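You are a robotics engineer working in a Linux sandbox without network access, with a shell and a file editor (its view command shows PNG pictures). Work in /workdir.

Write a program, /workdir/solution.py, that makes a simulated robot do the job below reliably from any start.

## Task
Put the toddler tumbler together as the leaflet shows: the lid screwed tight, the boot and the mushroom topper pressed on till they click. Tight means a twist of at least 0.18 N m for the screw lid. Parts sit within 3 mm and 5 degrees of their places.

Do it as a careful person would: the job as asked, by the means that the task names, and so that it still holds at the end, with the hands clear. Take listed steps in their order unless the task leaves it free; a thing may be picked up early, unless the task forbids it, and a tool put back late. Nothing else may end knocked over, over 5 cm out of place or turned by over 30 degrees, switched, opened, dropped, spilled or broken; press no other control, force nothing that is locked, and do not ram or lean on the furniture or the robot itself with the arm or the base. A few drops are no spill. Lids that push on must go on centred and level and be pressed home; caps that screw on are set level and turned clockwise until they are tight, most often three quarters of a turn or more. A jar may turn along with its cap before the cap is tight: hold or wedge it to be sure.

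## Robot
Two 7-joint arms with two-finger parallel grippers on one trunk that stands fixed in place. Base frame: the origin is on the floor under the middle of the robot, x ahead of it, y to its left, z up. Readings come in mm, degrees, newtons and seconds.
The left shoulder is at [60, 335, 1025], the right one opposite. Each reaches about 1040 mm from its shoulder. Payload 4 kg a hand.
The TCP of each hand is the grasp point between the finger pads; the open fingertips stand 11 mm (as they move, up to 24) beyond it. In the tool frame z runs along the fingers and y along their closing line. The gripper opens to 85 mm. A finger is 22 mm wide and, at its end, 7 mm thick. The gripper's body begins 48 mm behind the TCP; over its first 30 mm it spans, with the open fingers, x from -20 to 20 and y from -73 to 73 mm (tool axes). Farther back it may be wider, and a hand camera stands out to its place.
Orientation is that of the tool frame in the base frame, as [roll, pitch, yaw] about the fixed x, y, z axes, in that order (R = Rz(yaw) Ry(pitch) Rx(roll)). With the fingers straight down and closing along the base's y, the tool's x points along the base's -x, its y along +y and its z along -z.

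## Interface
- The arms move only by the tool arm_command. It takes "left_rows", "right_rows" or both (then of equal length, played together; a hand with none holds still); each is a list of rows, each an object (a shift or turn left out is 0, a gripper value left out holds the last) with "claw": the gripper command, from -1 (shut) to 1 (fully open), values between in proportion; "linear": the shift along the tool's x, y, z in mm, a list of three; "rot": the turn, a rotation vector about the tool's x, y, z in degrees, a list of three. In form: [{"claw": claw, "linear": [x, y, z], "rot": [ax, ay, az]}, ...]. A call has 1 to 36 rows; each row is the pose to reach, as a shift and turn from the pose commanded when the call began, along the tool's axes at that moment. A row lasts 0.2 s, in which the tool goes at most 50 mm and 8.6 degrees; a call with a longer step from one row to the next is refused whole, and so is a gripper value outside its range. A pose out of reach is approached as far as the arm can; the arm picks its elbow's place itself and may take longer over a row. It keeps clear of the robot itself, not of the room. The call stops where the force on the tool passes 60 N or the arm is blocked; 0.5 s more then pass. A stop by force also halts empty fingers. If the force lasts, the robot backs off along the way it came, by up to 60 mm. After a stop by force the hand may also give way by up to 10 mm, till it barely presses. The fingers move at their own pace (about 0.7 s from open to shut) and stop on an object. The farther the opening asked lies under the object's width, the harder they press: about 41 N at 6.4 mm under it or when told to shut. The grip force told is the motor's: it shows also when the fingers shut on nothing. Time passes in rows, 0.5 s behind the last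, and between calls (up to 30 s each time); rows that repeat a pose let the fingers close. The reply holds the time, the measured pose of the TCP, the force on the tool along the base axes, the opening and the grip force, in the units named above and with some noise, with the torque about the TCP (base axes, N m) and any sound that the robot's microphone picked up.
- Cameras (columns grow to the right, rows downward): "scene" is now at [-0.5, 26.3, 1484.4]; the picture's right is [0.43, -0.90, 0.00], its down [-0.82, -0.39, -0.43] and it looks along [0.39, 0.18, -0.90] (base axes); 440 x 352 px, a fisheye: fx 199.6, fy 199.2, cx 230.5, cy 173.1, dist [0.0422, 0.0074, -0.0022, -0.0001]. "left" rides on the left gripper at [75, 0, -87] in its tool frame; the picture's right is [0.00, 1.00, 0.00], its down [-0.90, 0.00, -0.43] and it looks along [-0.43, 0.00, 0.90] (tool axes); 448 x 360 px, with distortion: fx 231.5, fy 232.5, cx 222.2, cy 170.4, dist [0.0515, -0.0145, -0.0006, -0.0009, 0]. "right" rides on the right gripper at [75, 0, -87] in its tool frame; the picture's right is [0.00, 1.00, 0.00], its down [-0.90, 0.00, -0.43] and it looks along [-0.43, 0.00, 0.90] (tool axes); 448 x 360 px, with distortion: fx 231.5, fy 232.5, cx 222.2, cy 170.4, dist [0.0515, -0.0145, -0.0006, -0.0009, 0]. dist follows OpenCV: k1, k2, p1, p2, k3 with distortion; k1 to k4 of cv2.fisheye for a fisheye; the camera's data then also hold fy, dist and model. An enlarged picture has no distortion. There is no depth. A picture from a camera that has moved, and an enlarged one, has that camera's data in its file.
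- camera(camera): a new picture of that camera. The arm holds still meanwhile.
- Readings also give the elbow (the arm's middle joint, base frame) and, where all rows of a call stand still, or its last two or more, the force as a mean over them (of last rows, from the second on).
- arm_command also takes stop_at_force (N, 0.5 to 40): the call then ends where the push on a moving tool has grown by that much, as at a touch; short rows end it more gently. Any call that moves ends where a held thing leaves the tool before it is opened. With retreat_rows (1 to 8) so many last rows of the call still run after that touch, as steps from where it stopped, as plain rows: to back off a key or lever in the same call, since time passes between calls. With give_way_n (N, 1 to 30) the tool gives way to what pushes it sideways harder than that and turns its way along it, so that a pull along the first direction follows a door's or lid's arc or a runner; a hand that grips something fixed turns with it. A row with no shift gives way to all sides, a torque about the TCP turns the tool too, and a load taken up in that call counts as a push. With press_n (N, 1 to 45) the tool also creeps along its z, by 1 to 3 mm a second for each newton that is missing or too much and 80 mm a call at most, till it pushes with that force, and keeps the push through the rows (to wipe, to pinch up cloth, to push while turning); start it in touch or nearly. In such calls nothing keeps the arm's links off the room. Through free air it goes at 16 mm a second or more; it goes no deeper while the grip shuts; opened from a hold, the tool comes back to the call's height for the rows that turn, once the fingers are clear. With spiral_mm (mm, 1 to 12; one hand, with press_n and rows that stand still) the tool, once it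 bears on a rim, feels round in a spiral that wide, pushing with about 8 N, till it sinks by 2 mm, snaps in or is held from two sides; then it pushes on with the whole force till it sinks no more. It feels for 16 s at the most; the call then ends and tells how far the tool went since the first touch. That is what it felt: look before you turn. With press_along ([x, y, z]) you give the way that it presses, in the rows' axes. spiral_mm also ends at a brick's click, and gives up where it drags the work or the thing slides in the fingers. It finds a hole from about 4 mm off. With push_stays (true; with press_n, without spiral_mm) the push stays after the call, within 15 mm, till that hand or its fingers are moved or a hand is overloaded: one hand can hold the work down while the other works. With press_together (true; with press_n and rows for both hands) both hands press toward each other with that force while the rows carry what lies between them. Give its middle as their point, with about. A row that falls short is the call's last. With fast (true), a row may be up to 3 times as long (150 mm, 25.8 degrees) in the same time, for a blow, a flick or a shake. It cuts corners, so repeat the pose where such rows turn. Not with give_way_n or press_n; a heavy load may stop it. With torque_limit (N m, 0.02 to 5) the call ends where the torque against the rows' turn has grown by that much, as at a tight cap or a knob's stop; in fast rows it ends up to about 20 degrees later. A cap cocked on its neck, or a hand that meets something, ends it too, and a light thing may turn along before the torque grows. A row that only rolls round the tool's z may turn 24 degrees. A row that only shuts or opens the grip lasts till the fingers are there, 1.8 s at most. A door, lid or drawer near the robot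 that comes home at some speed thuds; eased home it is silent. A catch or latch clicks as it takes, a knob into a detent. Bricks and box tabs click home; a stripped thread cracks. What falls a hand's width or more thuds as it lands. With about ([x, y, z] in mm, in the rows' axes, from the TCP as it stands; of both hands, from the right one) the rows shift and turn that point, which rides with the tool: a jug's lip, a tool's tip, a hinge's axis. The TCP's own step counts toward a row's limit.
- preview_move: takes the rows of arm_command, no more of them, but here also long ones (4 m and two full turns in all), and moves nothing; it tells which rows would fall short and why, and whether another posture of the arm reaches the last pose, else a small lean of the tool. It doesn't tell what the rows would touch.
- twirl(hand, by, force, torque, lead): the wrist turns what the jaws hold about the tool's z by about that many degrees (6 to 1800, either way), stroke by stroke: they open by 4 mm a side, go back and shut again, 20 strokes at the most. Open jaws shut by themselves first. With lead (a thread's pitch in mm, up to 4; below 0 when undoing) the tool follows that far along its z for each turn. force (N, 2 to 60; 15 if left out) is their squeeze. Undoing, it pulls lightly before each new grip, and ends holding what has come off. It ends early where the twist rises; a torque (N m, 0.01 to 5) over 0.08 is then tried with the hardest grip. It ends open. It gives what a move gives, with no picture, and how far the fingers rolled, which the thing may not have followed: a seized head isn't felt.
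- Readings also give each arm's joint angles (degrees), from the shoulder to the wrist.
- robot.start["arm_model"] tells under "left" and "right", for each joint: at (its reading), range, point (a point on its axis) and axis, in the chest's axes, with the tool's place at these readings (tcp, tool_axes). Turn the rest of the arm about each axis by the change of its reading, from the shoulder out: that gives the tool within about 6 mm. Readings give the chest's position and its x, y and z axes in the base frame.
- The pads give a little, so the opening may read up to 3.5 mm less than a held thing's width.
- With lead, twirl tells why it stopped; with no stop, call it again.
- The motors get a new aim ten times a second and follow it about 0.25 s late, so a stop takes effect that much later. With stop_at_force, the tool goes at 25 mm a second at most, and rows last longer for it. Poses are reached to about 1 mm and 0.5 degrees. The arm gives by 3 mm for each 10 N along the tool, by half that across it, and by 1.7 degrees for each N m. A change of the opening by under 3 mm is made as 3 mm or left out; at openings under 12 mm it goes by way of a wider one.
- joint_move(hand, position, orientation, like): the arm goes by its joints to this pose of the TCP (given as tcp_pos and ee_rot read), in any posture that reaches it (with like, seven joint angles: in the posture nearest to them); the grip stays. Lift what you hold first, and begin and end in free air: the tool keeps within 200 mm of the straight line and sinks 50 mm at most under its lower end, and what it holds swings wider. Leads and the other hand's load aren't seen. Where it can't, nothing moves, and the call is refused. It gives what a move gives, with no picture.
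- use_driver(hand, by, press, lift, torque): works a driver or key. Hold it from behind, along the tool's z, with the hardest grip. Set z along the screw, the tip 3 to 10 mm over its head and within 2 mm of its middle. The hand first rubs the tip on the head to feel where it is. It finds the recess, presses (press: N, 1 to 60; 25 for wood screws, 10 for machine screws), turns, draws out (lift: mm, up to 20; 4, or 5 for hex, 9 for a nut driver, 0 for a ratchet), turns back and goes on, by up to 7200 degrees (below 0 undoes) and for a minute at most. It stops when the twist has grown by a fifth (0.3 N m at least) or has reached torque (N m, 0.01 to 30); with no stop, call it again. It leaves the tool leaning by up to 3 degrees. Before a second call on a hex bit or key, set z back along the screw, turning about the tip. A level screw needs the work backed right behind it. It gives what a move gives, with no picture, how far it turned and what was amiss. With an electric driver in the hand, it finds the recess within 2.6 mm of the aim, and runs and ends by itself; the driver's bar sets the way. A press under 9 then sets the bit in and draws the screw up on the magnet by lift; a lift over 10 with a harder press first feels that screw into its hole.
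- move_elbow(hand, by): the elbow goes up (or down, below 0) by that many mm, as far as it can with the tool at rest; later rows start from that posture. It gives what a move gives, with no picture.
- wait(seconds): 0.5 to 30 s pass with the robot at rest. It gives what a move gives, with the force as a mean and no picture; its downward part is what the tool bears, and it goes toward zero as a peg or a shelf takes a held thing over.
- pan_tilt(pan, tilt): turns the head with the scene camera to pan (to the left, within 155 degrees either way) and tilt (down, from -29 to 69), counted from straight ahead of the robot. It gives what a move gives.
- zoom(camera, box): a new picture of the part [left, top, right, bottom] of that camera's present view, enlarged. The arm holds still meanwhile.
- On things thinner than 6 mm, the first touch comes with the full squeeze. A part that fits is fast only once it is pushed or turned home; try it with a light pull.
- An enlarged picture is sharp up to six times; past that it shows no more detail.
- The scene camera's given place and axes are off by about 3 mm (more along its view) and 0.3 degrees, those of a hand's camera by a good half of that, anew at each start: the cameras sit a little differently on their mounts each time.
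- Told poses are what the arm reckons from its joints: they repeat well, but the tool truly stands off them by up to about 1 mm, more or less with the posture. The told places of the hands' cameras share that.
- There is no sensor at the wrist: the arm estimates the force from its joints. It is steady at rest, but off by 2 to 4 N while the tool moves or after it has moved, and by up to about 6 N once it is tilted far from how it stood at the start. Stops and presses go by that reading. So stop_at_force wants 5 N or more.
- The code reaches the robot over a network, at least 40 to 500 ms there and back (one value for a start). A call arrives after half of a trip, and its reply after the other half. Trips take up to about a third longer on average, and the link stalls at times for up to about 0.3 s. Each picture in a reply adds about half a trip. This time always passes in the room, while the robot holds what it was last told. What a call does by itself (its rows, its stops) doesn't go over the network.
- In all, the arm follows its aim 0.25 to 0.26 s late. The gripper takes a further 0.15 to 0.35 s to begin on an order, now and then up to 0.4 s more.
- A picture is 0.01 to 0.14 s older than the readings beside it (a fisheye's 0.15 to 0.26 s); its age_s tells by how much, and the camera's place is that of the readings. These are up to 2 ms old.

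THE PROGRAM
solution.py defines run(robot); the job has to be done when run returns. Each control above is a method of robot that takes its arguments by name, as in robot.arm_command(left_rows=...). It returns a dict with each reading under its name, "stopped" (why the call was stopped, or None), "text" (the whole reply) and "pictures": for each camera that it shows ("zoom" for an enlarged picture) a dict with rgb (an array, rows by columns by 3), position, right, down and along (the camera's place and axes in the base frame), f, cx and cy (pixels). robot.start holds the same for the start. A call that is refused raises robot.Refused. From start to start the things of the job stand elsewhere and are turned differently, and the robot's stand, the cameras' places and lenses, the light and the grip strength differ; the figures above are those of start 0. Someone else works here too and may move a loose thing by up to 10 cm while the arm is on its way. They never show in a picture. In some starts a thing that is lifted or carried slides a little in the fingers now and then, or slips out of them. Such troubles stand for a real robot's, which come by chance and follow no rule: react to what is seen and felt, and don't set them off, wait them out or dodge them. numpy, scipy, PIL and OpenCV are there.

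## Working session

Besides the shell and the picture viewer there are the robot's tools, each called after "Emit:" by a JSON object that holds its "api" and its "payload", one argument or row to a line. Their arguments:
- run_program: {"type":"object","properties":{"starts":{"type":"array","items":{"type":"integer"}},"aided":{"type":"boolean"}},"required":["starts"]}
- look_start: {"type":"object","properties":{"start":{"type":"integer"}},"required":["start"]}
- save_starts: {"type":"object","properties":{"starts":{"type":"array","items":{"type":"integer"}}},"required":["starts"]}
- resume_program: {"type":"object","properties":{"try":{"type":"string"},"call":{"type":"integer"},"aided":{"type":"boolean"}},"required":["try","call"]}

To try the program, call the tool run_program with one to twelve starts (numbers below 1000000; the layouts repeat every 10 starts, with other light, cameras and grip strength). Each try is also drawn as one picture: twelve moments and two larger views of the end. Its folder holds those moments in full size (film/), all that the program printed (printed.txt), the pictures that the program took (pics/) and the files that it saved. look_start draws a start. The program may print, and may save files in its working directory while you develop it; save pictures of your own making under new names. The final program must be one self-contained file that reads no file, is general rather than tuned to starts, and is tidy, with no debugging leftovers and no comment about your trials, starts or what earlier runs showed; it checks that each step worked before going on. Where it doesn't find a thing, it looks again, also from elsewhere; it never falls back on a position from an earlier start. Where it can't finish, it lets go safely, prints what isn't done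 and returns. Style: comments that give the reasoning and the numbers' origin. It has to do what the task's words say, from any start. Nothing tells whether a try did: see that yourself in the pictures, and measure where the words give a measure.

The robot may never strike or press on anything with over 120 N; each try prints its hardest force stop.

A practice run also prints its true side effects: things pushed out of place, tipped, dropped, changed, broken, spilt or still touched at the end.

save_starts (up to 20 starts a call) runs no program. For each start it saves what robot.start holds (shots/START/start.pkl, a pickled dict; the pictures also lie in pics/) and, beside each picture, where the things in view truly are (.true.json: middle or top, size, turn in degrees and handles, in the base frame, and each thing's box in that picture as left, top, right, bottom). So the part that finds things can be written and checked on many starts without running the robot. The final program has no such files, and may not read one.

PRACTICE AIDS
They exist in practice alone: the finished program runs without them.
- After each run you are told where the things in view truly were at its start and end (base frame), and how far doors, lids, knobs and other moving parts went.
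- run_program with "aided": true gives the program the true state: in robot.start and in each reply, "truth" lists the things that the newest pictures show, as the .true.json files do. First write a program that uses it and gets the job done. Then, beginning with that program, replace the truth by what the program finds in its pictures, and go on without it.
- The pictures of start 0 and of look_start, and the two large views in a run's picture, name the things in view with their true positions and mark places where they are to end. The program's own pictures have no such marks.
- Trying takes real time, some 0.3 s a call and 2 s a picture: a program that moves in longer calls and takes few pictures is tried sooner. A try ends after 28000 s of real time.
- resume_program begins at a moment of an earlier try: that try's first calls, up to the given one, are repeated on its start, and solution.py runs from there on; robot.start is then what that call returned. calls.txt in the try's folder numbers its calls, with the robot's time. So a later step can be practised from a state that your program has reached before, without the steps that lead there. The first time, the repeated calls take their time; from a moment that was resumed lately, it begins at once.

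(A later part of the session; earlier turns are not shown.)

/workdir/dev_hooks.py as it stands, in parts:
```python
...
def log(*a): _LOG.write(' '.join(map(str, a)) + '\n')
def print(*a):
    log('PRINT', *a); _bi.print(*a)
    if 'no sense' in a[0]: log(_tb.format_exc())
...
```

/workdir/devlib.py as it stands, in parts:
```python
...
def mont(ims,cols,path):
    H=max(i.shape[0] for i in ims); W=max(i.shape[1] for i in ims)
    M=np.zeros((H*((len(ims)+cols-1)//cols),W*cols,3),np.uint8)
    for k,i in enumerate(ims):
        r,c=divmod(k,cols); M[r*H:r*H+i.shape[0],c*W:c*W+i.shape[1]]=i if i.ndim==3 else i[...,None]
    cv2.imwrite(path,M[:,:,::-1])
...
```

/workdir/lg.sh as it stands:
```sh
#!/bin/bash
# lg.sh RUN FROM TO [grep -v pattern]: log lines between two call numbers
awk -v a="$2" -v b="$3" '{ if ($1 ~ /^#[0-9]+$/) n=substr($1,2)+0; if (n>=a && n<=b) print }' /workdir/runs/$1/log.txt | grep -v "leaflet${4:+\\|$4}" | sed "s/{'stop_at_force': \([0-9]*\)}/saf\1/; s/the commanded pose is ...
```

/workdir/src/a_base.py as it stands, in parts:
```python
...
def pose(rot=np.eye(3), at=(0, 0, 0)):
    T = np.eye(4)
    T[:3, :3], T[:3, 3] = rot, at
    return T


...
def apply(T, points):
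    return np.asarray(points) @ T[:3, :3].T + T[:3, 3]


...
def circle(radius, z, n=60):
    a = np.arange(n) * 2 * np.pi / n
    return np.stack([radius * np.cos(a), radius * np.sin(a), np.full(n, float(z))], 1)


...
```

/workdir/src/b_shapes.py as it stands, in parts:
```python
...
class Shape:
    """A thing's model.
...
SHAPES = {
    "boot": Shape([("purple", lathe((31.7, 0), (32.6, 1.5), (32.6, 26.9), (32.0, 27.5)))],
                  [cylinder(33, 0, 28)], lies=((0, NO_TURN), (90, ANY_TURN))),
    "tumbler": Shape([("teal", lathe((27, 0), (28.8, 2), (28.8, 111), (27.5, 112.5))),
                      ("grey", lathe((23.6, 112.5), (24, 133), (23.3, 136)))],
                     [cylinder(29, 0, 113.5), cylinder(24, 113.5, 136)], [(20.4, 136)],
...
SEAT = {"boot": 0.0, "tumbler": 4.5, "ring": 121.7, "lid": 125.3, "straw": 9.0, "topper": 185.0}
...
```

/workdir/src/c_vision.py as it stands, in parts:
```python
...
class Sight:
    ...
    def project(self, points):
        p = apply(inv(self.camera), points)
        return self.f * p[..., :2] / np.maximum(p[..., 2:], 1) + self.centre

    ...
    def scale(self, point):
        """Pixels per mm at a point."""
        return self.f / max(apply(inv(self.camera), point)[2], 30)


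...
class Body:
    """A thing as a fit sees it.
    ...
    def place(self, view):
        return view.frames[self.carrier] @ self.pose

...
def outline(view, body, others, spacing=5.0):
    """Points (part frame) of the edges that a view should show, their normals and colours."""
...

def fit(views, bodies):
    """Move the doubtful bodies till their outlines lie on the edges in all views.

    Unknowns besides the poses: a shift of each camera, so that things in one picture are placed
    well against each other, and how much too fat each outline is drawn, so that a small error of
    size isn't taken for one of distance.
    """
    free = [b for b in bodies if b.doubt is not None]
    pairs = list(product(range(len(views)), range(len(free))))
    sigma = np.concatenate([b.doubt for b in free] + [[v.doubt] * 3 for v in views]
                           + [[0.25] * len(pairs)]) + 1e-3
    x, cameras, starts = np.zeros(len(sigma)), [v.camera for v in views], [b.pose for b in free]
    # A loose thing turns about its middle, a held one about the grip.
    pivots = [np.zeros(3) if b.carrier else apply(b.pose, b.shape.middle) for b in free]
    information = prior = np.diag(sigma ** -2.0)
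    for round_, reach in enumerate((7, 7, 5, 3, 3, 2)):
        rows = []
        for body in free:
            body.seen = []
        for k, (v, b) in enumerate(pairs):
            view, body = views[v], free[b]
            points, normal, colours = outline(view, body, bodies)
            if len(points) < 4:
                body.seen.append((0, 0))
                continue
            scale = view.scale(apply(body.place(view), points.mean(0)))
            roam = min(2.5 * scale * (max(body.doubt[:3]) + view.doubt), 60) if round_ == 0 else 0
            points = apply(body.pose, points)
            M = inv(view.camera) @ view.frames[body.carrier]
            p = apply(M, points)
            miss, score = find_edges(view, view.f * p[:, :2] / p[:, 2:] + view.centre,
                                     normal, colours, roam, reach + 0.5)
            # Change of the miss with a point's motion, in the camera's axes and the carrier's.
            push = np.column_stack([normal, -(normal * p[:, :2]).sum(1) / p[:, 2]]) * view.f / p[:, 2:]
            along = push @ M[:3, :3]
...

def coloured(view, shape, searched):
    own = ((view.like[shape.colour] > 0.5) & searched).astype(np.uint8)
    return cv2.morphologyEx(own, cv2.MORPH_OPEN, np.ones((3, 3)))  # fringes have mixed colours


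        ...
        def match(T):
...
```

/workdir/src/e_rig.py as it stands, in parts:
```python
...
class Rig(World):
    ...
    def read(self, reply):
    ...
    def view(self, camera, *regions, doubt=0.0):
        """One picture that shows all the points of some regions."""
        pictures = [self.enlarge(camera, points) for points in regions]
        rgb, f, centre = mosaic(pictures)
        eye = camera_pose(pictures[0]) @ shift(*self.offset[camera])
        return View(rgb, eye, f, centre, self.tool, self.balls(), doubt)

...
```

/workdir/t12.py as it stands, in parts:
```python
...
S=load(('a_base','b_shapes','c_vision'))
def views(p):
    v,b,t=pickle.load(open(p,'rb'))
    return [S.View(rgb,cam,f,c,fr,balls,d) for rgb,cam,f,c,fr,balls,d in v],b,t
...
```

Emit:
{"api": "run_program", "payload": {
  "starts": [20,21,22,23,24,25,26,27,28,29],
  "aided": true
}}

```text
start 20: the program ran to its end; ended at 554 s after 310 calls; force stops 0; side effects: none; picture: runs/031_start20/film.png
truly, at the start (base frame, mm): silicone boot middle [676.0, 23.0, 754.0], turned 41.0 degrees; handle ring middle [708.0, 514.0, 757.0], turned -19.0 degrees; drinking straw middle [634.0, -86.0, 840.0], turned -112.0 degrees; toddler tumbler middle [669.0, 337.0, 769.0], turned 132.0 degrees; screw lid middle [658.0, 124.0, 757.0], turned -112.0 degrees; mushroom topper middle [763.0, 92.0, 753.0], turned -12.0 degrees; wooden stand middle [636.0, 432.0, 784.0], turned -61.0 degrees; straw holder middle [634.0, -86.0, 763.0], turned -112.0 degrees
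truly, at the end (base frame, mm): silicone boot middle [595.0, 45.0, 754.0], turned 34.0 degrees; handle ring middle [595.0, 46.0, 826.0], turned 23.0 degrees; drinking straw middle [595.0, 45.0, 842.0], turned -95.0 degrees; toddler tumbler middle [595.0, 45.0, 812.0], turned 137.0 degrees; screw lid middle [595.0, 45.0, 881.0], turned -126.0 degrees; mushroom topper middle [595.0, 45.0, 938.0], turned -28.0 degrees; wooden stand middle [636.0, 432.0, 784.0], turned -61.0 degrees
The tumbler is put together.

start 21: the program ran to its end; ended at 562 s after 303 calls; force stops 0; side effects: none; picture: runs/031_start21/film.png
truly, at the start (base frame, mm): silicone boot middle [569.0, 174.0, 754.0], turned 10.0 degrees; handle ring middle [627.0, 337.0, 757.0], turned -22.0 degrees; drinking straw middle [810.0, -143.0, 840.0], turned -56.0 degrees; toddler tumbler middle [730.0, 199.0, 769.0], turned -136.0 degrees; screw lid middle [677.0, 58.0, 757.0], turned -58.0 degrees; mushroom topper middle [577.0, 36.0, 753.0], turned -118.0 degrees; wooden stand middle [690.0, 420.0, 784.0], turned -90.0 degrees
truly, at the end (base frame, mm): silicone boot middle [566.0, 167.0, 754.0], turned -4.0 degrees; handle ring middle [566.0, 167.0, 826.0], turned 137.0 degrees; drinking straw middle [566.0, 167.0, 842.0], turned -18.0 degrees; toddler tumbler middle [566.0, 167.0, 812.0], turned 73.0 degrees; screw lid middle [566.0, 167.0, 881.0], turned -88.0 degrees; mushroom topper middle [566.0, 167.0, 937.0], turned -105.0 degrees
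Setback: the topper slipped out of the fingers.
The tumbler is put together.

start 22: the program ran to its end; ended at 519 s after 311 calls; force stops 0; side effects: none; picture: runs/031_start22/film.png
truly, at the start (base frame, mm): silicone boot middle [565.0, 39.0, 754.0], turned 55.0 degrees; handle ring middle [781.0, 54.0, 757.0], turned 80.0 degrees; drinking straw middle [631.0, -103.0, 840.0], turned -113.0 degrees; toddler tumbler middle [692.0, 209.0, 769.0], turned 174.0 degrees; screw lid middle [714.0, -191.0, 757.0], turned -82.0 degrees; mushroom topper middle [716.0, -107.0, 753.0], turned 72.0 degrees; straw holder middle [631.0, -103.0, 763.0], turned -113.0 degrees
truly, at the end (base frame, mm): silicone boot middle [565.0, 40.0, 754.0], turned 54.0 degrees; handle ring middle [565.0, 41.0, 826.0], turned 18.0 degrees; drinking straw middle [565.0, 40.0, 842.0], turned -91.0 degrees; toddler tumbler middle [565.0, 40.0, 812.0], turned 141.0 degrees; screw lid middle [565.0, 40.0, 881.0], turned -57.0 degrees; mushroom topper middle [565.0, 40.0, 938.0], turned 121.0 degrees
Setback: the tumbler isn't where it was.
The tumbler is put together.

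start 23: the program ran to its end; ended at 634 s after 295 calls; force stops 0; side effects: none; picture: runs/031_start23/film.png
truly, at the start (base frame, mm): silicone boot middle [573.0, 46.0, 754.0], turned -37.0 degrees; handle ring middle [764.0, 200.0, 757.0], turned 91.0 degrees; drinking straw middle [602.0, -64.0, 840.0], turned -53.0 degrees; toddler tumbler middle [680.0, 225.0, 769.0], turned -87.0 degrees; screw lid middle [806.0, 25.0, 757.0], turned -90.0 degrees; mushroom topper middle [695.0, 58.0, 753.0], turned 120.0 degrees; straw holder middle [601.0, -64.0, 763.0], turned -53.0 degrees; wooden stand middle [690.0, 420.0, 784.0], turned -90.0 degrees
truly, at the end (base frame, mm): silicone boot middle [574.0, 46.0, 754.0], turned -37.0 degrees; handle ring middle [574.0, 46.0, 826.0], turned -158.0 degrees; drinking straw middle [575.0, 46.0, 842.0], turned -62.0 degrees; toddler tumbler middle [574.0, 46.0, 812.0], turned 85.0 degrees; screw lid middle [574.0, 46.0, 881.0], turned -120.0 degrees; mushroom topper middle [574.0, 46.0, 937.0], turned 110.0 degrees
The tumbler is put together.

start 24: the program ran to its end; ended at 535 s after 300 calls; force stops 0; side effects: none; picture: runs/031_start24/film.png
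truly, at the start (base frame, mm): silicone boot middle [643.0, 6.0, 754.0], turned 7.0 degrees; handle ring middle [597.0, 313.0, 757.0], turned 111.0 degrees; drinking straw middle [715.0, -118.0, 840.0], turned -60.0 degrees; toddler tumbler middle [612.0, 161.0, 769.0], turned -64.0 degrees; screw lid middle [617.0, -146.0, 757.0], turned -109.0 degrees; mushroom topper middle [754.0, 27.0, 753.0], turned 85.0 degrees; wooden stand middle [586.0, 308.0, 784.0], turned -117.0 degrees; straw holder middle [715.0, -118.0, 763.0], turned -60.0 degrees
truly, at the end (base frame, mm): silicone boot middle [639.0, -48.0, 754.0], turned 8.0 degrees; handle ring middle [639.0, -48.0, 826.0], turned 37.0 degrees; drinking straw middle [639.0, -48.0, 842.0], turned -60.0 degrees; toddler tumbler middle [639.0, -48.0, 812.0], turned 117.0 degrees; screw lid middle [639.0, -48.0, 881.0], turned -103.0 degrees; mushroom topper middle [639.0, -48.0, 937.0], turned 75.0 degrees; wooden stand middle [584.0, 307.0, 784.0], turned -117.0 degrees
Setback: the boot was moved at the last moment.
Setback: the topper slipped out of the fingers.
The tumbler is put together.

start 25: the program ran to its end; ended at 586 s after 340 calls; force stops 0; side effects: none; picture: runs/031_start25/film.png
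truly, at the start (base frame, mm): silicone boot middle [593.0, -51.0, 754.0], turned -89.0 degrees; handle ring middle [555.0, 283.0, 757.0], turned -146.0 degrees; drinking straw middle [700.0, -189.0, 840.0], turned -83.0 degrees; toddler tumbler middle [709.0, 286.0, 769.0], turned 76.0 degrees; screw lid middle [646.0, 60.0, 757.0], turned 110.0 degrees; mushroom topper middle [750.0, 53.0, 753.0], turned 45.0 degrees; straw holder middle [700.0, -189.0, 763.0], turned -83.0 degrees
truly, at the end (base frame, mm): silicone boot middle [591.0, -55.0, 754.0], turned -93.0 degrees; handle ring middle [591.0, -55.0, 826.0], turned 16.0 degrees; drinking straw middle [591.0, -54.0, 842.0], turned -60.0 degrees; toddler tumbler middle [591.0, -55.0, 812.0], turned 106.0 degrees; screw lid middle [591.0, -55.0, 881.0], turned 93.0 degrees; mushroom topper middle [591.0, -54.0, 938.0], turned 15.0 degrees
Setback: the lid isn't tight yet.
The tumbler is put together.

start 26: the program ran to its end; ended at 545 s after 310 calls; force stops 0; side effects: none; picture: runs/031_start26/film.png
truly, at the start (base frame, mm): silicone boot middle [600.0, 43.0, 754.0], turned 97.0 degrees; handle ring middle [647.0, 340.0, 757.0], turned -169.0 degrees; drinking straw middle [626.0, -154.0, 840.0], turned -89.0 degrees; toddler tumbler middle [688.0, -57.0, 769.0], turned 4.0 degrees; screw lid middle [838.0, 174.0, 757.0], turned 3.0 degrees; mushroom topper middle [680.0, 222.0, 753.0], turned -131.0 degrees; wooden stand middle [597.0, 434.0, 784.0], turned -113.0 degrees; straw holder middle [626.0, -154.0, 763.0], turned -89.0 degrees
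truly, at the end (base frame, mm): silicone boot middle [600.0, 41.0, 754.0], turned 96.0 degrees; handle ring middle [599.0, 41.0, 826.0], turned 160.0 degrees; drinking straw middle [599.0, 41.0, 842.0], turned -80.0 degrees; toddler tumbler middle [600.0, 41.0, 812.0], turned -137.0 degrees; screw lid middle [600.0, 41.0, 881.0], turned -32.0 degrees; mushroom topper middle [599.0, 41.0, 938.0], turned -161.0 degrees; wooden stand middle [597.0, 434.0, 784.0], turned -113.0 degrees
The tumbler is put together.

start 27: the program ran to its end; ended at 515 s after 290 calls; force stops 0; side effects: none; picture: runs/031_start27/film.png
truly, at the start (base frame, mm): silicone boot middle [606.0, 10.0, 754.0], turned 113.0 degrees; handle ring middle [590.0, 311.0, 757.0], turned -146.0 degrees; drinking straw middle [734.0, -103.0, 840.0], turned -94.0 degrees; toddler tumbler middle [727.0, 29.0, 769.0], turned -121.0 degrees; screw lid middle [562.0, 109.0, 757.0], turned 93.0 degrees; mushroom topper middle [690.0, 158.0, 753.0], turned -47.0 degrees; straw holder middle [734.0, -103.0, 763.0], turned -94.0 degrees; wooden stand middle [690.0, 420.0, 784.0], turned -90.0 degrees
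truly, at the end (base frame, mm): silicone boot middle [607.0, 9.0, 754.0], turned 113.0 degrees; handle ring middle [607.0, 9.0, 826.0], turned -157.0 degrees; drinking straw middle [606.0, 9.0, 842.0], turned -68.0 degrees; toddler tumbler middle [607.0, 9.0, 812.0], turned -122.0 degrees; screw lid middle [607.0, 9.0, 881.0], turned 99.0 degrees; mushroom topper middle [606.0, 9.0, 938.0], turned -78.0 degrees
The tumbler is put together.

start 28: the program ran to its end; ended at 598 s after 315 calls; force stops 0; side effects: none; picture: runs/031_start28/film.png
truly, at the start (base frame, mm): silicone boot middle [623.0, 10.0, 754.0], turned 119.0 degrees; handle ring middle [555.0, 270.0, 757.0], turned -155.0 degrees; drinking straw middle [714.0, -169.0, 840.0], turned -94.0 degrees; toddler tumbler middle [745.0, 294.0, 769.0], turned 15.0 degrees; screw lid middle [709.0, 119.0, 757.0], turned 141.0 degrees; mushroom topper middle [816.0, 201.0, 753.0], turned 23.0 degrees; straw holder middle [714.0, -169.0, 763.0], turned -94.0 degrees; wooden stand middle [690.0, 420.0, 784.0], turned -90.0 degrees
truly, at the end (base frame, mm): silicone boot middle [625.0, 8.0, 754.0], turned 119.0 degrees; handle ring middle [626.0, 8.0, 826.0], turned 39.0 degrees; drinking straw middle [626.0, 8.0, 842.0], turned -90.0 degrees; toddler tumbler middle [625.0, 8.0, 812.0], turned 135.0 degrees; screw lid middle [625.0, 8.0, 881.0], turned 124.0 degrees; mushroom topper middle [626.0, 8.0, 937.0], turned -7.0 degrees
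Setback: the lid slipped out of the fingers.
The tumbler is put together.

start 29: the program ran to its end; ended at 624 s after 312 calls; force stops 0; side effects: none; picture: runs/031_start29/film.png
truly, at the start (base frame, mm): silicone boot middle [624.0, 2.0, 754.0], turned 113.0 degrees; handle ring middle [609.0, 245.0, 757.0], turned 128.0 degrees; drinking straw middle [724.0, -126.0, 840.0], turned -117.0 degrees; toddler tumbler middle [764.0, 0.0, 769.0], turned -42.0 degrees; screw lid middle [580.0, -160.0, 757.0], turned -13.0 degrees; mushroom topper middle [632.0, 125.0, 753.0], turned 124.0 degrees; straw holder middle [724.0, -125.0, 763.0], turned -117.0 degrees
truly, at the end (base frame, mm): silicone boot middle [624.0, 3.0, 754.0], turned 113.0 degrees; handle ring middle [624.0, 3.0, 826.0], turned -160.0 degrees; drinking straw middle [624.0, 3.0, 842.0], turned -93.0 degrees; toddler tumbler middle [624.0, 3.0, 812.0], turned -115.0 degrees; screw lid middle [624.0, 3.0, 881.0], turned -9.0 degrees; mushroom topper middle [625.0, 3.0, 938.0], turned 114.0 degrees
Setback: the tumbler had to be laid down afresh.
The tumbler is put together.
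```

```bash
cd /workdir && python3 summ.py 031 | cut -c1-260
```

```text
031_start20 real 772 cpu 53 sim 553.8 n 310 tw 10 [0.06, 0.4, 0.47] low
    [#80 29 snap] ; slid ring [-1.17 -1.96 2.49] tilt 63 at [709.0, 514.0, 908.0] ; slid ring [-0.88 -2.45 0.29] tilt 11 at [588.0, 83.0, 1024.0] ; [#303 17 snap] ; LEAN 0.8 [-0.48 -0.45] true [0. 0.] [0. 0.] 0
031_start21 real 793 cpu 44 sim 562.3 n 303 tw 10 [0.13, 0.73, 0.78] low
    [#55 21 snap] ; #246  1 (right hand): the held thing left the tool; the commanded pose is n ; #247  4 (right hand): the held thing left the tool; the commanded pose is n ; *the topper slipped out of the fingers. ; [#296 29 snap] ; LEAN 0.4 [ 0.26 -0.25] tr
031_start22 real 747 cpu 46 sim 518.5 n 311 tw 10 [0.23, 0.52, 0.44] low v16tumb:448/0.56 v17tumb:472/0.55 v18tumb:302/0.50 v21tumb:292/0.54 v22tumb:332/0.60
    moved tumbler [692.0, 209.0, 769.0] -> [617.0, 195.0, 769.0] 90 ; [#56 21 snap] ; *the tumbler isn't where it was. ; [#304 17 snap] ; LEAN 0.3 [-0.16 -0.17] true [0. 0.] [0. 0.] 0
031_start23 real 871 cpu 41 sim 633.9 n 295 tw 10 [0.23, 0.62, 0.4] low
    [#63 21 snap] ; #64  3 (left hand): the held thing left the tool; the commanded pose is no ; moved ring [764.0, 200.0, 757.0] -> [812.0, 236.0, 758.0] 68 ; [#288 25 snap, pop] ; [#289  snap] ; LEAN 0.5 [-0.08  0.4 ] true [0. 0.] [1. 0.] 0
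031_start24 real 730 cpu 46 sim 534.9 n 300 tw 10 [0.09, 0.5, 0.43] low v2boot:210/0.00
    moved boot [643.0, 6.0, 754.0] -> [637.0, -47.0, 754.0] 0 ; *the boot was moved at the last moment. ; [#63 25 snap] ; #64  3 (right hand): the held thing left the tool; the commanded pose is n ; #239  3 (left hand): the held thing left the tool; the comman
031_start25 real 825 cpu 39 sim 585.7 n 340 tw 18 [0.31, 0.37, 0.4] low
    [#56 17 snap] ; #57  1 (right hand): the held thing left the tool; the commanded pose is n ; slid ring [-0.53 1.74 2.27] tilt 38 at [523.0, 146.0, 840.0] ; *the lid isn't tight yet. ; >inspect ; [#333 17 snap] ; LEAN 0.9 [0.42 0.56] true [0. 1.] [0. 1.] 0
031_start26 real 783 cpu 51 sim 544.6 n 310 tw 14 [0.34, 0.4, 0.53] low
    [#64 21 snap] ; #66  3 (left hand): the held thing left the tool; the commanded pose is no ; [#303 25 snap] ; LEAN 0.4 [-0.3   0.04] true [-1.  0.] [-1.  0.] 0
031_start27 real 739 cpu 40 sim 515.1 n 290 tw 12 [0.28, 0.43, 0.52] low
    [#56 29 snap] ; [#283 17 snap] ; LEAN 0.6 [-0.28 -0.41] true [-1.  0.] [-1.  0.] 0
031_start28 real 812 cpu 50 sim 597.5 n 315 tw 10 [0.23, 0.69, 0.41] low
    [#63 21 snap] ; moved ring [555.0, 270.0, 757.0] -> [631.0, 298.0, 757.0] 67 ; moved lid [709.0, 118.0, 757.0] -> [709.0, 119.0, 803.0] 0 ; moved lid [709.0, 119.0, 803.0] -> [713.0, 119.0, 757.0] 0 ; *the lid slipped out of the fingers. ; [#308 25 snap, p
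031_start29 real 830 cpu 57 sim 623.8 n 312 tw 10 [0.01, 0.59, 0.53] low
    moved tumbler [639.0, -285.0, 774.0] -> [634.0, -280.0, 769.0] 90 ; *the tumbler had to be laid down afresh. ; [#86 29 snap] ; slid ring [-1.77 1.07 3.06] tilt 4 at [620.0, 0.0, 886.0] ; slid lid [ 2.47 -0.46 3.52] tilt 2 at [625.0, 3.0, 935.0] ; [#304 17 
```

```bash
cd /workdir && grep -n "PRINT" runs/031_start2[259]/log.txt; grep TWIST runs/031_start25/log.txt | awk '{print $2,$3,$4}' | tr '\n' ';'
```

```text
runs/031_start22/log.txt:190:PRINT Setback: the tumbler isn't where it was.
runs/031_start22/log.txt:432:PRINT The tumbler is put together.
runs/031_start25/log.txt:282:PRINT Setback: the lid isn't tight yet.
runs/031_start25/log.txt:457:PRINT The tumbler is put together.
runs/031_start29/log.txt:57:PRINT Setback: the tumbler had to be laid down afresh.
runs/031_start29/log.txt:446:PRINT The tumbler is put together.
0.0 (90, 51.5);-0.01 (90, 51.5);-0.05 (90, 51.5);0.03 (90, 51.5);0.1 (90, 51.5);0.01 (90, 51.5);0.02 (90, 51.5);0.16 (90, 51.5);0.14 (90, 51.5);0.4 (90, 51.5);0.28 (25, 51.5);0.43 (90, 50.8);0.2 (25, 50.8);0.32 (90, 50.099999999999994);0.52 (90, 49.39999999999999);0.31 (25, 49.39999999999999);0.37 (90, 51.5);0.4 (25, 51.5);
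```

```bash
cd /workdir && W=230 ./lg.sh 031_start22 176 192; for s in 20 21 22 23 24 26 27 28 29; do grep TWIST runs/031_start$s/log.txt | awk '{print $2 substr($3,1,3)}' | tail -7 | tr '\n' ' '; echo; done; sed -n 225,281p runs/031_start25/log.txt | grep -A8 -m1 "TWIST 0.4 " | cut -c1-170
```

```text
#176 287.1 arm_c r claw51 p[565.3,40.6,893.4] F[-0.2,1.5,-0.1] T-0.15/0.09 op56.7/22.8 
#177 289.5 arm_c r x9 p[565.5,40.3,892.8] F[0.1,-0.3,1.3] T-0.14/0.09 op56.7/22.7 
#178 290.7 arm_c r claw68 p[565.5,40.3,892.9] F[0.1,-0.3,1.3] T-0.13/0.1 op68.1/0.0 
TWIST 0.0 (90,51.5)
#179 292.9 arm_c r x5 p[564.9,40.8,893.2] F[-0.2,1.8,-0.9] T-0.17/0.1 op68.1/0.0 
#180 294.6 arm_c r claw51 p[564.9,40.7,893.3] F[-0.2,2.0,-1.1] T-0.21/0.07 op56.7/23.3 
#181 297.0 arm_c r x9 p[565.4,40.8,892.5] F[0.3,1.2,0.1] T-0.1/0.21 op56.7/22.9 
#182 298.2 arm_c r claw68 p[564.8,41.1,892.6] F[-0.1,1.5,0.6] T-0.1/0.17 op68.1/0.0 
TWIST -0.02 (90,51.5)
#183 300.4 arm_c r x5 p[565.6,39.7,891.6] F[-1.6,0.8,-1.1] T-0.18/0.22 op68.1/0.0 
#184 301.2 arm_c r x1 saf10 p[564.8,41.2,893.0] F[-0.2,1.5,-2.4] T-0.1/0.19 op68.1/0.2 
#185 302.0 arm_c r x1 saf10 p[565.2,40.7,892.7] F[-0.2,1.3,-2.1] T-0.1/0.2 op68.1/0.2 
#186 303.7 arm_c r claw51 p[564.8,40.8,892.7] F[0.5,2.8,-0.8] T-0.19/0.08 op56.7/23.3 
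#187 306.1 arm_c r x9 p[565.2,40.6,892.0] F[0.9,1.7,-0.2] T-0.15/0.08 op56.7/23.3 
#188 307.3 arm_c r claw68 p[564.9,40.7,891.7] F[-0.3,1.3,-0.1] T-0.15/0.06 op68.1/0.2 
TWIST -0.01 (90,51.5)
#189 309.5 arm_c r x5 p[565.3,40.1,891.1] F[0.7,1.3,-0.8] T-0.03/0.11 op68.1/0.0 
#190 311.9 arm_c r claw51 p[565.2,40.5,891.7] F[0.2,1.4,-1.5] T-0.07/-0.05 op56.7/22.8 
#191 314.3 arm_c r x9 p[565.6,40.4,891.1] F[0.1,1.6,-1.7] T-0.14/-0.04 op56.7/22.6 
#192 315.5 arm_c r claw68 p[565.7,40.4,891.1] F[0.2,1.4,-1.7] T-0.13/-0.04 op68.1/0.1 
TWIST -0.01 (90,51.5)
0.0(90 -0.03(90 0.05(90 0.01(90 0.06(90 0.4(90 0.47(25 
0.05(90 -0.02(90 -0.06(90 0.07(90 0.13(90 0.73(90 0.78(25 
-0.01(90 -0.01(90 0.06(90 0.07(90 0.23(90 0.52(90 0.44(25 
0.07(90 0.03(90 0.01(90 0.08(90 0.23(90 0.62(90 0.4(25 
-0.03(90 0.07(90 0.08(90 0.07(90 0.09(90 0.5(90 0.43(25 
0.12(90 0.26(90 0.24(90 0.37(90 0.34(25 0.4(90 0.53(25 
0.14(90 0.07(90 0.14(90 0.03(90 0.28(90 0.43(90 0.52(25 
0.0(90 0.1(90 0.04(90 0.11(90 0.23(90 0.69(90 0.41(25 
0.01(90 -0.1(90 -0.01(90 0.1(90 0.01(90 0.59(90 0.53(25 
    TWIST 0.4 (90, 51.5)
      #183 330.9 arm_c r x5  p[592.4, -54.8, 890.4] F[-0.5, 1.2, -0.1] T-0.09/0.03 op68.0/0.0 
      #184 332.2 arm_c r claw51  p[592.6, -54.6, 890.3] F[-0.5, 0.7, -1.3] T-0.1/-0.03 op56.8/18.6 
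      #185 333.3 arm_c r x3  p[592.1, -54.1, 890.0] F[-1.4, 0.3, -0.9] T0.28/-0.24 op56.8/18.6 
      #186 334.4 arm_c r claw68  p[592.2, -54.1, 890.0] F[-0.5, 0.7, -0.5] T-0.01/0.03 op68.0/0.2 
    TWIST 0.28 (25, 51.5)
      #187 335.4 arm_c r x2  p[592.3, -54.5, 890.2] F[-1.1, 1.3, -1.8] T-0.06/0.02 op68.0/0.0 
      #188 336.5 arm_c r claw51  p[592.4, -54.2, 890.2] F[-0.9, 2.4, -1.8] T-0.01/0.08 op56.8/18.9 
      #189 338.9 arm_c r x9  p[592.2, -54.6, 890.1] F[-1.9, 0.7, -1.4] T0.42/-0.29 op56.8/18.8 
```

```bash
cd /workdir && ls runs/031_start22/*.jpg | xargs -n1 basename | tr '\n' ' '; grep -E "v(16|17|18|21|22) " runs/031_start22/log.txt | cut -c1-220; cat mont.py | head -20
```

```text
v001_look.jpg v002_look.jpg v003_last_look.jpg v004_measure.jpg v005_measure.jpg v006_confirm.jpg v007_recentre.jpg v008_look.jpg v009_last_look.jpg v010_measure.jpg v011_measure.jpg v012_confirm.jpg v013_look.jpg v014_last_look.jpg v015_measure.jpg v016_measure.jpg v017_measure.jpg v018_measure.jpg v019_measure.jpg v020_measure.jpg v021_measure.jpg v022_measure.jpg v023_confirm.jpg v024_recentre.jpg v025_recentre.jpg v026_confirm.jpg v027_look.jpg v028_last_look.jpg v029_measure.jpg v030_measure.jpg v031_confirm.jpg v032_look.jpg v033_last_look.jpg v034_measure.jpg v035_measure.jpg v036_confirm.jpg v037_recentre.jpg v038_lean.jpg     v16 lid mid [565.92  38.42 908.57] tilt 0.3 moved [-0.02  0.21  0.65] rot [ 0.14 -0.34 -0.02] seen [[347.11, 0.82], [272.22, 0.85], [288.73, 0.85]] TRUE [566.0, 39.0, 909.0] tilt 1 yaw -52.0
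    v16 tumbler mid [566.32  40.03 812.49] tilt 0.0 moved [0.21 1.64 0.  ] rot [-0.  0. -0.] seen [[134.69, 0.32], [154.99, 0.63], [157.9, 0.71]] TRUE [566.0, 39.0, 812.0] tilt 0 yaw 142.0
    v17 lid mid [566.53  39.6  909.02] tilt 0.4 moved [ 0.16 -0.06  0.1 ] rot [-0.14 -0.01  0.1 ] seen [[342.35, 0.87], [290.05, 0.87], [289.13, 0.88]] TRUE [566.0, 40.0, 910.0] tilt 1 yaw -52.0
    v17 tumbler mid [566.42  40.74 812.49] tilt 0.0 moved [ 0.09  0.7  -0.  ] rot [ 0.  0. -0.] seen [[139.51, 0.17], [166.47, 0.72], [165.71, 0.71]] TRUE [566.0, 39.0, 812.0] tilt 0 yaw 142.0
    v18 lid mid [566.13  41.35 909.2 ] tilt 0.8 moved [-0.41 -0.02  0.16] rot [ 0.13  0.75 -0.05] seen [[338.34, 0.9], [294.6, 0.88]] TRUE [566.0, 42.0, 910.0] tilt 0 yaw -52.0
    v18 tumbler mid [566.59  40.79 812.49] tilt 0.0 moved [ 0.18  0.06 -0.  ] rot [ 0.  0. -0.] seen [[143.23, 0.27], [158.38, 0.71]] TRUE [566.0, 39.0, 812.0] tilt 0 yaw 142.0
    v21 lid mid [566.23  38.47 907.94] tilt 0.7 moved [-0.54 -0.04  0.41] rot [ 0.   -0.69 -0.01] seen [[339.65, 0.88], [280.46, 0.9]] TRUE [566.0, 39.0, 909.0] tilt 1 yaw -52.0
    v21 tumbler mid [566.58  40.17 812.49] tilt 0.0 moved [0.59 1.78 0.  ] rot [-0.  0. -0.] seen [[137.48, 0.44], [154.66, 0.62]] TRUE [566.0, 39.0, 812.0] tilt 0 yaw 142.0
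    v22 lid mid [566.02  39.69 910.34] tilt 0.1 moved [ 0.37 -0.25 -0.52] rot [0.06 0.23 0.08] seen [[347.44, 0.9], [278.05, 0.81]] TRUE [566.0, 41.0, 911.0] tilt 1 yaw -52.0
    v22 tumbler mid [565.6   38.41 812.49] tilt 0.0 moved [-0.99 -1.76 -0.  ] rot [ 0.  0. -0.] seen [[167.37, 0.56], [164.19, 0.64]] TRUE [566.0, 39.0, 812.0] tilt 0 yaw 142.0
import sys,cv2,numpy as np
out=sys.argv[1]; cols=int(sys.argv[2]); fs=sys.argv[3:]
ims=[cv2.imread(f) for f in fs]
H=max(i.shape[0] for i in ims); W=max(i.shape[1] for i in ims)
rows=(len(ims)+cols-1)//cols
M=np.zeros((rows*H,cols*W,3),np.uint8)
for k,(i,f) in enumerate(zip(ims,fs)):
    r,c=divmod(k,cols); M[r*H:r*H+i.shape[0],c*W:c*W+i.shape[1]]=i
    cv2.putText(M,f.split('/')[-1][:-4],(c*W+3,r*H+14),0,0.45,(0,0,255),1)
cv2.imwrite(out,M)
```

```bash
cd /workdir && d=runs/031_start22; python3 mont.py m.png 1 $d/v017_measure.jpg $d/v021_measure.jpg; grep -n -E "^ *>|v1[5-9] |v2[0-2] |PRINT" $d/log.txt | sed -n '/insert lid/,/confirm/p' | cut -c1-200 | grep -v "lid mid" | head -40
```

```text
149: >insert lid t=185.4 #104
150:  >carry right 51.19050116430776 t=185.4 #104
153:  >measure right 1.2 t=189.9 #106
154:   >watch t=189.9 #107
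159:    v15 tumbler mid [566.11  38.39 812.49] tilt 0.0 moved [ 0.51 -0.48  0.  ] rot [ 0.  0. -0.] seen [[230.58, 0.8], [280.58, 0.69]] TRUE [566.0, 39.0, 812.0] tilt 0 yaw 142.0
162:  >measure right 0.5 t=200.4 #112
163:   >watch t=200.4 #114
167:    v16 tumbler mid [566.32  40.03 812.49] tilt 0.0 moved [0.21 1.64 0.  ] rot [-0.  0. -0.] seen [[134.69, 0.32], [154.99, 0.63], [157.9, 0.71]] TRUE [566.0, 39.0, 812.0] tilt 0 yaw 142.0
169:  >measure right 0.5 t=204.6 #117
170:   >watch t=204.6 #119
174:    v17 tumbler mid [566.42  40.74 812.49] tilt 0.0 moved [ 0.09  0.7  -0.  ] rot [ 0.  0. -0.] seen [[139.51, 0.17], [166.47, 0.72], [165.71, 0.71]] TRUE [566.0, 39.0, 812.0] tilt 0 yaw 142.0
176:  >lower right t=207.8 #122
179:  >measure right 1.2 t=211.7 #124
182:    v18 tumbler mid [566.59  40.79 812.49] tilt 0.0 moved [ 0.18  0.06 -0.  ] rot [ 0.  0. -0.] seen [[143.23, 0.27], [158.38, 0.71]] TRUE [566.0, 39.0, 812.0] tilt 0 yaw 142.0
184:  >lower right t=213.1 #127
187:  >measure right 1.2 t=216.8 #129
190:PRINT Setback: the tumbler isn't where it was.
192:>step lid t=220.9 #134
193: >survey t=220.9 #134
195: >insert lid t=220.9 #137
196:  >carry right 51.190501164306625 t=220.9 #137
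198:  >measure right 1.2 t=224.6 #138
199:   >watch t=224.6 #139
203:    v20 tumbler mid [565.99  38.39 812.49] tilt 0.0 moved [-0.6 -2.4 -0. ] rot [ 0.  0. -0.] seen [[290.12, 0.7], [281.89, 0.67]] TRUE [566.0, 39.0, 812.0] tilt 0 yaw 142.0
205:  >measure right 0.5 t=230.8 #142
208:    v21 tumbler mid [566.58  40.17 812.49] tilt 0.0 moved [0.59 1.78 0.  ] rot [-0.  0. -0.] seen [[137.48, 0.44], [154.66, 0.62]] TRUE [566.0, 39.0, 812.0] tilt 0 yaw 142.0
210:  >measure right 0.5 t=232.3 #145
213:    v22 tumbler mid [565.6   38.41 812.49] tilt 0.0 moved [-0.99 -1.76 -0.  ] rot [ 0.  0. -0.] seen [[167.37, 0.56], [164.19, 0.64]] TRUE [566.0, 39.0, 812.0] tilt 0 yaw 142.0
217:  >lower right t=235.3 #150
221:  >confirm lid t=241.6 #153
```

View /workdir/m.png

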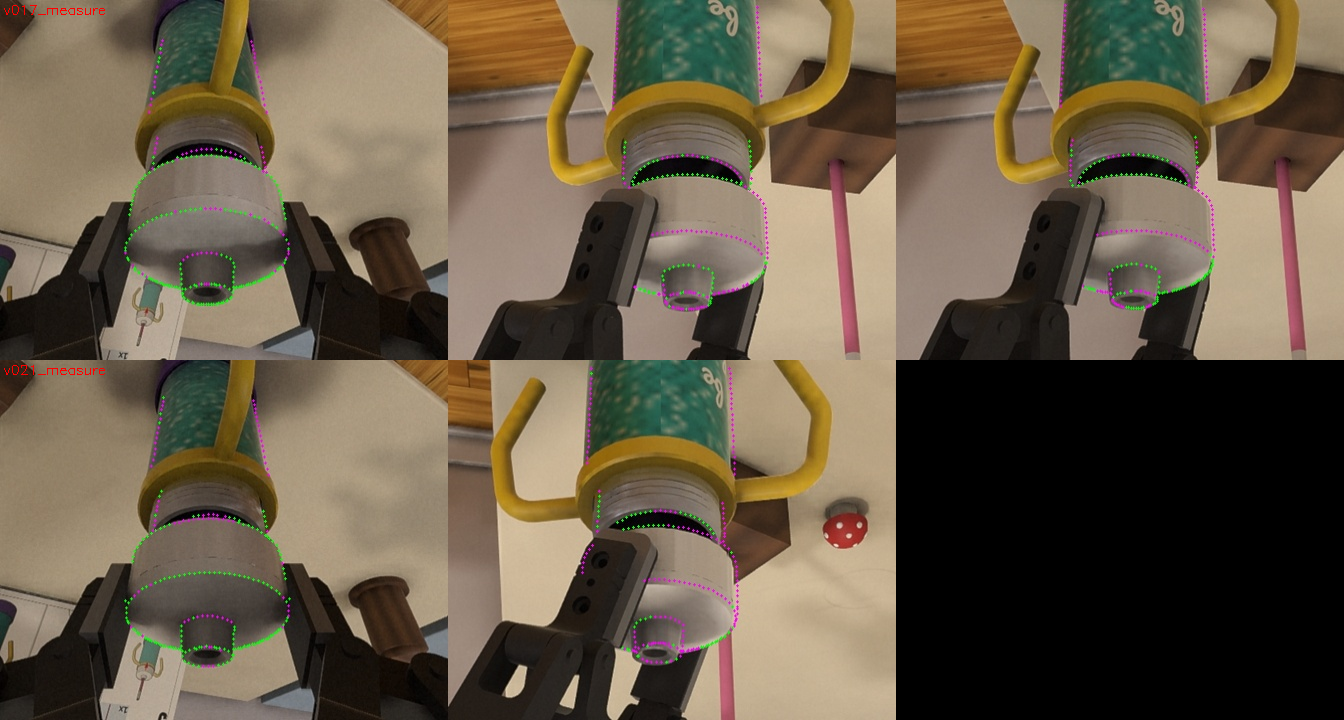

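```bash
cd /workdir && cat devlib.py | head -60; cat t12.py | head -30
```

```text
import pickle,glob,numpy as np,cv2,types,sys
def load(files=('a_base','b_shapes','c_vision','d_plan')):
    S=types.ModuleType('S'); import os
    for f in files:
        p=f'/workdir/src/{f}.py'
        if os.path.exists(p): exec(compile(open(p).read(),p,'exec'),S.__dict__)
    return S
NAMES = {"silicone boot": "boot", "toddler tumbler": "tumbler", "handle ring": "ring", "screw lid": "lid",
         "drinking straw": "straw", "mushroom topper": "topper", "straw holder": "holder", "wooden stand": "stand", "leaflet": "leaflet"}
def true_pose(S,t):
    n = NAMES[t["name"]]; c = np.array(t["centre"], float)
    if n == "ring": return S.shift(*c) @ S.turn(S.Z, t["yaw"]) @ S.turn(S.X, t["tilt"]) @ S.shift(z=34)
    if n == "tumbler" and t["tilt"] > 45: return S.shift(*c) @ S.turn(S.Z, t["yaw"]) @ S.turn(S.Y, 90) @ S.shift(z=-68)
    if n == "leaflet": return S.shift(c[0], c[1], 740) @ S.turn(S.Z, t["yaw"] + 90) @ S.shift(x=-96)
    return S.shift(c[0], c[1], c[2] - t["size"][2] / 2) @ S.turn(S.Z, t["yaw"])
STARTS=[0,1,2,3,4,5,6,7,8,9,13,14,18]
def data(s): return pickle.load(open(f'/workdir/data/{s}.pkl','rb'))
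def truth(S,d): return {NAMES[n]:true_pose(S,t) for n,t in d['truth'].items() if n in NAMES}
def mont(ims,cols,path):
    H=max(i.shape[0] for i in ims); W=max(i.shape[1] for i in ims)
    M=np.zeros((H*((len(ims)+cols-1)//cols),W*cols,3),np.uint8)
    for k,i in enumerate(ims):
        r,c=divmod(k,cols); M[r*H:r*H+i.shape[0],c*W:c*W+i.shape[1]]=i if i.ndim==3 else i[...,None]
    cv2.imwrite(path,M[:,:,::-1])
np.set_printoptions(precision=2,suppress=True,linewidth=170)
import json
def pic(path):
    d=json.load(open(path+'.json')); d['rgb']=cv2.imread(path+'.png')[:,:,::-1].copy(); return d
def mkview(S,pics,balls=None,doubt=0.0):
    rgb,f,c=S.mosaic(pics)
    return S.View(rgb,S.camera_pose(pics[0]),f,c,{},balls or (np.zeros((0,3)),np.zeros(0)),doubt)
"""re-run search on saved look pictures"""
from devlib import *
import time
S=load(('a_base','b_shapes','c_vision'))
def views(p):
    v,b,t=pickle.load(open(p,'rb'))
    return [S.View(rgb,cam,f,c,fr,balls,d) for rgb,cam,f,c,fr,balls,d in v],b,t
if __name__=='__main__':
  for p in sorted(sum([glob.glob(a) for a in sys.argv[1:]],[])):
    v,b,t=views(p); name=b[0][0]
    if name not in t: continue
    known={n:T for n,T,d,c in b[1:] if n and not c}
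    t0=time.time(); T=S.search(v[0],name,known,(490,-630,570)); tr=t[name]
    if T is None: print(p[-24:],name,'NONE',tr['tilt']); continue
    mid=S.apply(T,(0,0,-34) if name=='ring' else S.SHAPES[name].middle); e=mid-tr['centre']; tilt=S.angle(T[:3,2],S.Z)
    if '-v' in sys.argv or S.norm(e)>4.5 or abs(tilt-tr['tilt'])>8: print(p[-24:],name,e.round(1),'tilt',round(tilt),tr['tilt'],'head',round(S.heading(T[:3,2])),round(time.time()-t0,1))
```

```bash
cd /workdir && cat > t20.py <<'EOF'
from t12 import *
def bodies(b): return [S.Body(S.SHAPES[n],T,d,c) for n,T,d,c in b]
if __name__=='__main__':
  v,b,t=views(sys.argv[1]); B=bodies(b); view=v[0]
  im=cv2.resize(np.clip(view.rgb*1.5,0,255).astype(np.uint8),None,fx=2,fy=2,interpolation=cv2.INTER_CUBIC)
  like=cv2.resize((view.like['teal']*255).astype(np.uint8),None,fx=2,fy=2)
  for body in B[:2]:
    pts,n,c=S.outline(view,body,B); uv=view.project(S.apply(body.place(view),pts))
    for p in uv: cv2.circle(im,tuple((p*2+.5).round().astype(int).tolist()),1,(0,0,255),-1)
  print(view.rgb.shape, view.scale(B[1].pose[:3,3]+(0,0,130)))
  mont([im[:420,200:720],like[:420,200:720]],2,'m.png')
  for k in ([0],[1],[0,1],[0,1,2]):
    B=bodies(b); S.fit([v[i] for i in k],B); print(k,B[1].pose[:2,3],np.array(B[1].seen).round(2).tolist())
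EOF
python3 t20.py runs/031_start22/v016_measure.pkl
```

```text
(358, 448, 3) 2.3650123104970517
[0] [567.34  39.36] [[126.09, 0.49]]
[1] [565.7   38.62] [[156.0, 0.62]]
[0, 1] [566.36  40.36] [[137.22, 0.39], [158.8, 0.63]]
[0, 1, 2] [566.32  40.03] [[134.69, 0.32], [154.99, 0.63], [157.9, 0.71]]
```

View /workdir/m.png

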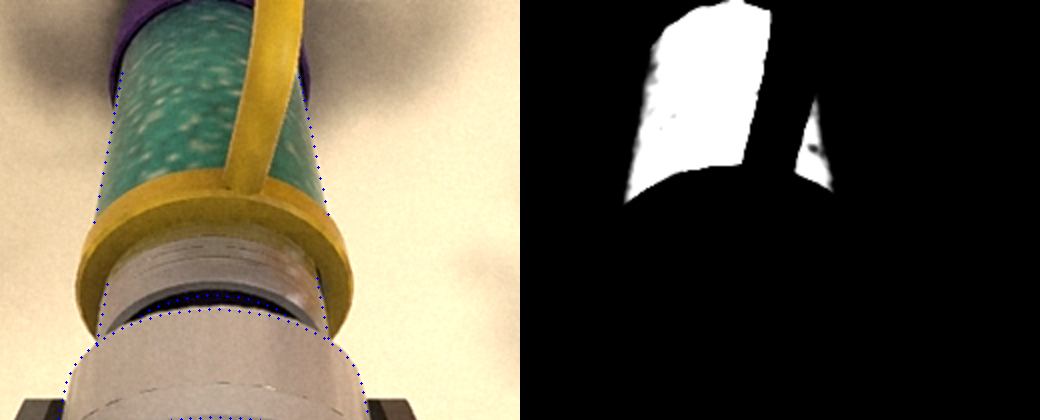

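```bash
cd /workdir && cat > t21.py <<'EOF'
import glob,re,sys,collections
C=collections.defaultdict(list)
for f in sorted(sum([glob.glob(f'runs/{r}_*/log.txt') for r in sys.argv[1:]],[])):
    cur=None
    for l in open(f):
        m=re.match(r' *>(\w+) ?(\w*)',l)
        if not m: continue
        if m[1]=='insert': cur=[f[5:16],0,0]; C[m[2]].append(cur)
        elif m[1] in('confirm','step'): cur=None
        elif cur and m[1]=='measure': cur[1]+=1
        elif cur and m[1]=='lower': cur[2]+=1
for n,v in C.items(): print(n,len(v),'measures',dict(sorted(collections.Counter(x[1] for x in v).items())),'relower',[(x[0],x[2]) for x in v if x[2]>1])
EOF
python3 t21.py 027 028 029 030 031; ls runs | cut -c1-3 | uniq -c | tail -8 | tr '\n' ' '
```

```text
tumbler 33 measures {0: 4, 2: 26, 3: 3} relower [('031_start23', 2)]
ring 31 measures {0: 1, 1: 2, 2: 27, 3: 1} relower []
lid 30 measures {0: 1, 2: 21, 3: 5, 4: 1, 5: 1, 6: 1} relower [('029_start29', 2), ('031_start22', 2)]
straw 29 measures {0: 2, 2: 23, 3: 3, 4: 1} relower [('030_start32', 2)]
topper 31 measures {0: 5, 2: 23, 3: 3} relower []
      4 024       1 025       1 026       1 027       4 028      10 029       6 030      10 031 
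```

```bash
cd /workdir && cat > t22.py <<'EOF'
from t20 import *
import inspect,re
src=open('src/c_vision.py').read()
a=src.index('def fit('); b=src.index('def coloured')
exec(src[a:b].replace('def fit(views, bodies):','def fit2(views, bodies, reaches=(3,2,2)):').replace('(7, 7, 5, 3, 3, 2)','reaches').replace('if round_ == 0 else 0','if False else 0'),S.__dict__)
tu=S.SHAPES['tumbler']
band=[(c,p+(0,0,S.SEAT['ring']-S.SEAT['tumbler'])) for c,p in S.SHAPES['ring'].pieces[:24]]
ringed=S.Shape(tu.pieces+band,rims=tu.rims)
ringed.middle=tu.middle
def rel(B,v,t): return (S.apply(B[0].place(v[0]),B[0].shape.middle)-S.apply(B[1].pose,tu.middle)-np.subtract(t['lid']['centre'],t['tumbler']['centre']))[:2]
R=[]
for p in sorted(glob.glob('runs/0'+sys.argv[1]+'_*/v*_measure.pkl')):
    try: v,b,t=views(p)
    except Exception: continue
    if b[0][0]!='lid' or b[1][0]!='tumbler': continue
    B=bodies(b); S.fit(v,B); eA=rel(B,v,t); sA=np.array(B[1].seen)[:,1].min()
    B=bodies(b); ring=[x for x,y in zip(B,b) if y[0]=='ring'][0]
    pcs=[(c,S.apply(S.inv(B[1].pose)@ring.pose,q)) for c,q in S.SHAPES['ring'].pieces]
    sh=S.Shape(tu.pieces+pcs,rims=tu.rims); B[1].shape=sh; B2=[x for x in B if x is not ring]; p0=B[1].pose
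    S.fit(v,B2); eB=rel(B,v,t)
    ring.pose=B[1].pose@S.inv(p0)@ring.pose; B[1].shape=tu; B[1].doubt=(.4,.4,.2,0,0,0); ring.doubt=(.4,.4,.2,0,0,2)
    S.fit2(v,B); eC=rel(B,v,t)
    R.append([eA,eB,eC])
    if max(map(S.norm,R[-1]))>1.3: print(p[5:21],eA.round(1),eB.round(1),eC.round(1),round(sA,2),np.array(B[1].seen)[:,1].round(2))
R=np.array(R); print(len(R),np.sqrt((R**2).mean((0,2))))
EOF
python3 t22.py 29 > /tmp/a.txt & python3 t22.py '3[01]'; wait; cat /tmp/a.txt
```

```text
030_start31/v015 [0.6 1.7] [-0.2  0.2] [-0.6 -0.3] 0.44 [0.83 0.56]
030_start35/v017 [1.3 1.3] [0.2 0.5] [0.8 0.5] 0.54 [0.39 0.78]
030_start35/v018 [1.2 1.1] [0.2 0.4] [0.6 0.2] 0.42 [0.64 0.77]
031_start20/v016 [ 0.5 -1.2] [ 0.3 -1.3] [ 0.4 -1.7] 0.69 [0.79 0.47]
031_start21/v015 [-0.1 -0.4] [0.4 0.2] [1.2 0.5] 0.49 [0.48 0.65 0.82]
031_start22/v016 [-0.4 -1.6] [ 0.1 -0.3] [-0.2 -0.9] 0.32 [0.36 0.59 0.73]
031_start22/v017 [ 0.1 -2.1] [0.9 0. ] [ 0.4 -0.7] 0.17 [0.34 0.7  0.73]
031_start22/v018 [-0.5 -2.4] [ 0.2 -0.5] [ 0.  -0.8] 0.27 [0.36 0.68]
031_start22/v021 [-0.4 -1.7] [-0.  -0.5] [-0.  -0.9] 0.44 [0.31 0.58]
031_start22/v022 [ 0.4 -0.7] [ 0.6 -1. ] [ 0.6 -1.5] 0.56 [0.41 0.55]
031_start23/v016 [-0.7  0.7] [-1.1  1.3] [-0.6  1.3] 0.63 [0.45 0.64]
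031_start26/v015 [0.9 1.5] [0.4 1.5] [0.6 1.4] 0.56 [0.64 0.79]
37 [0.76 0.56 0.62]
029_start23/v014 [-0.   0.4] [0.1 1.2] [0.2 1.8] 0.69 [0.51 0.63]
029_start23/v015 [0.1 0.1] [0.  0.6] [0.  1.3] 0.63 [0.38 0.65]
029_start29/v018 [-0.8  1.5] [0.4 0.9] [-0.1 -1. ] 0.59 [0.39 0.44]
029_start29/v020 [-1.3  1.4] [0.1 0.6] [ 0.1 -1.3] 0.43 [0.39 0.45]
029_start29/v021 [1.  0.8] [0.6 1.3] [0.4 0.4] 0.58 [0.41 0.22]
029_start29/v022 [-0.7  1.6] [0.7 1. ] [0.8 0.3] 0.53 [0.4  0.08]
24 [0.64 0.58 0.59]
```

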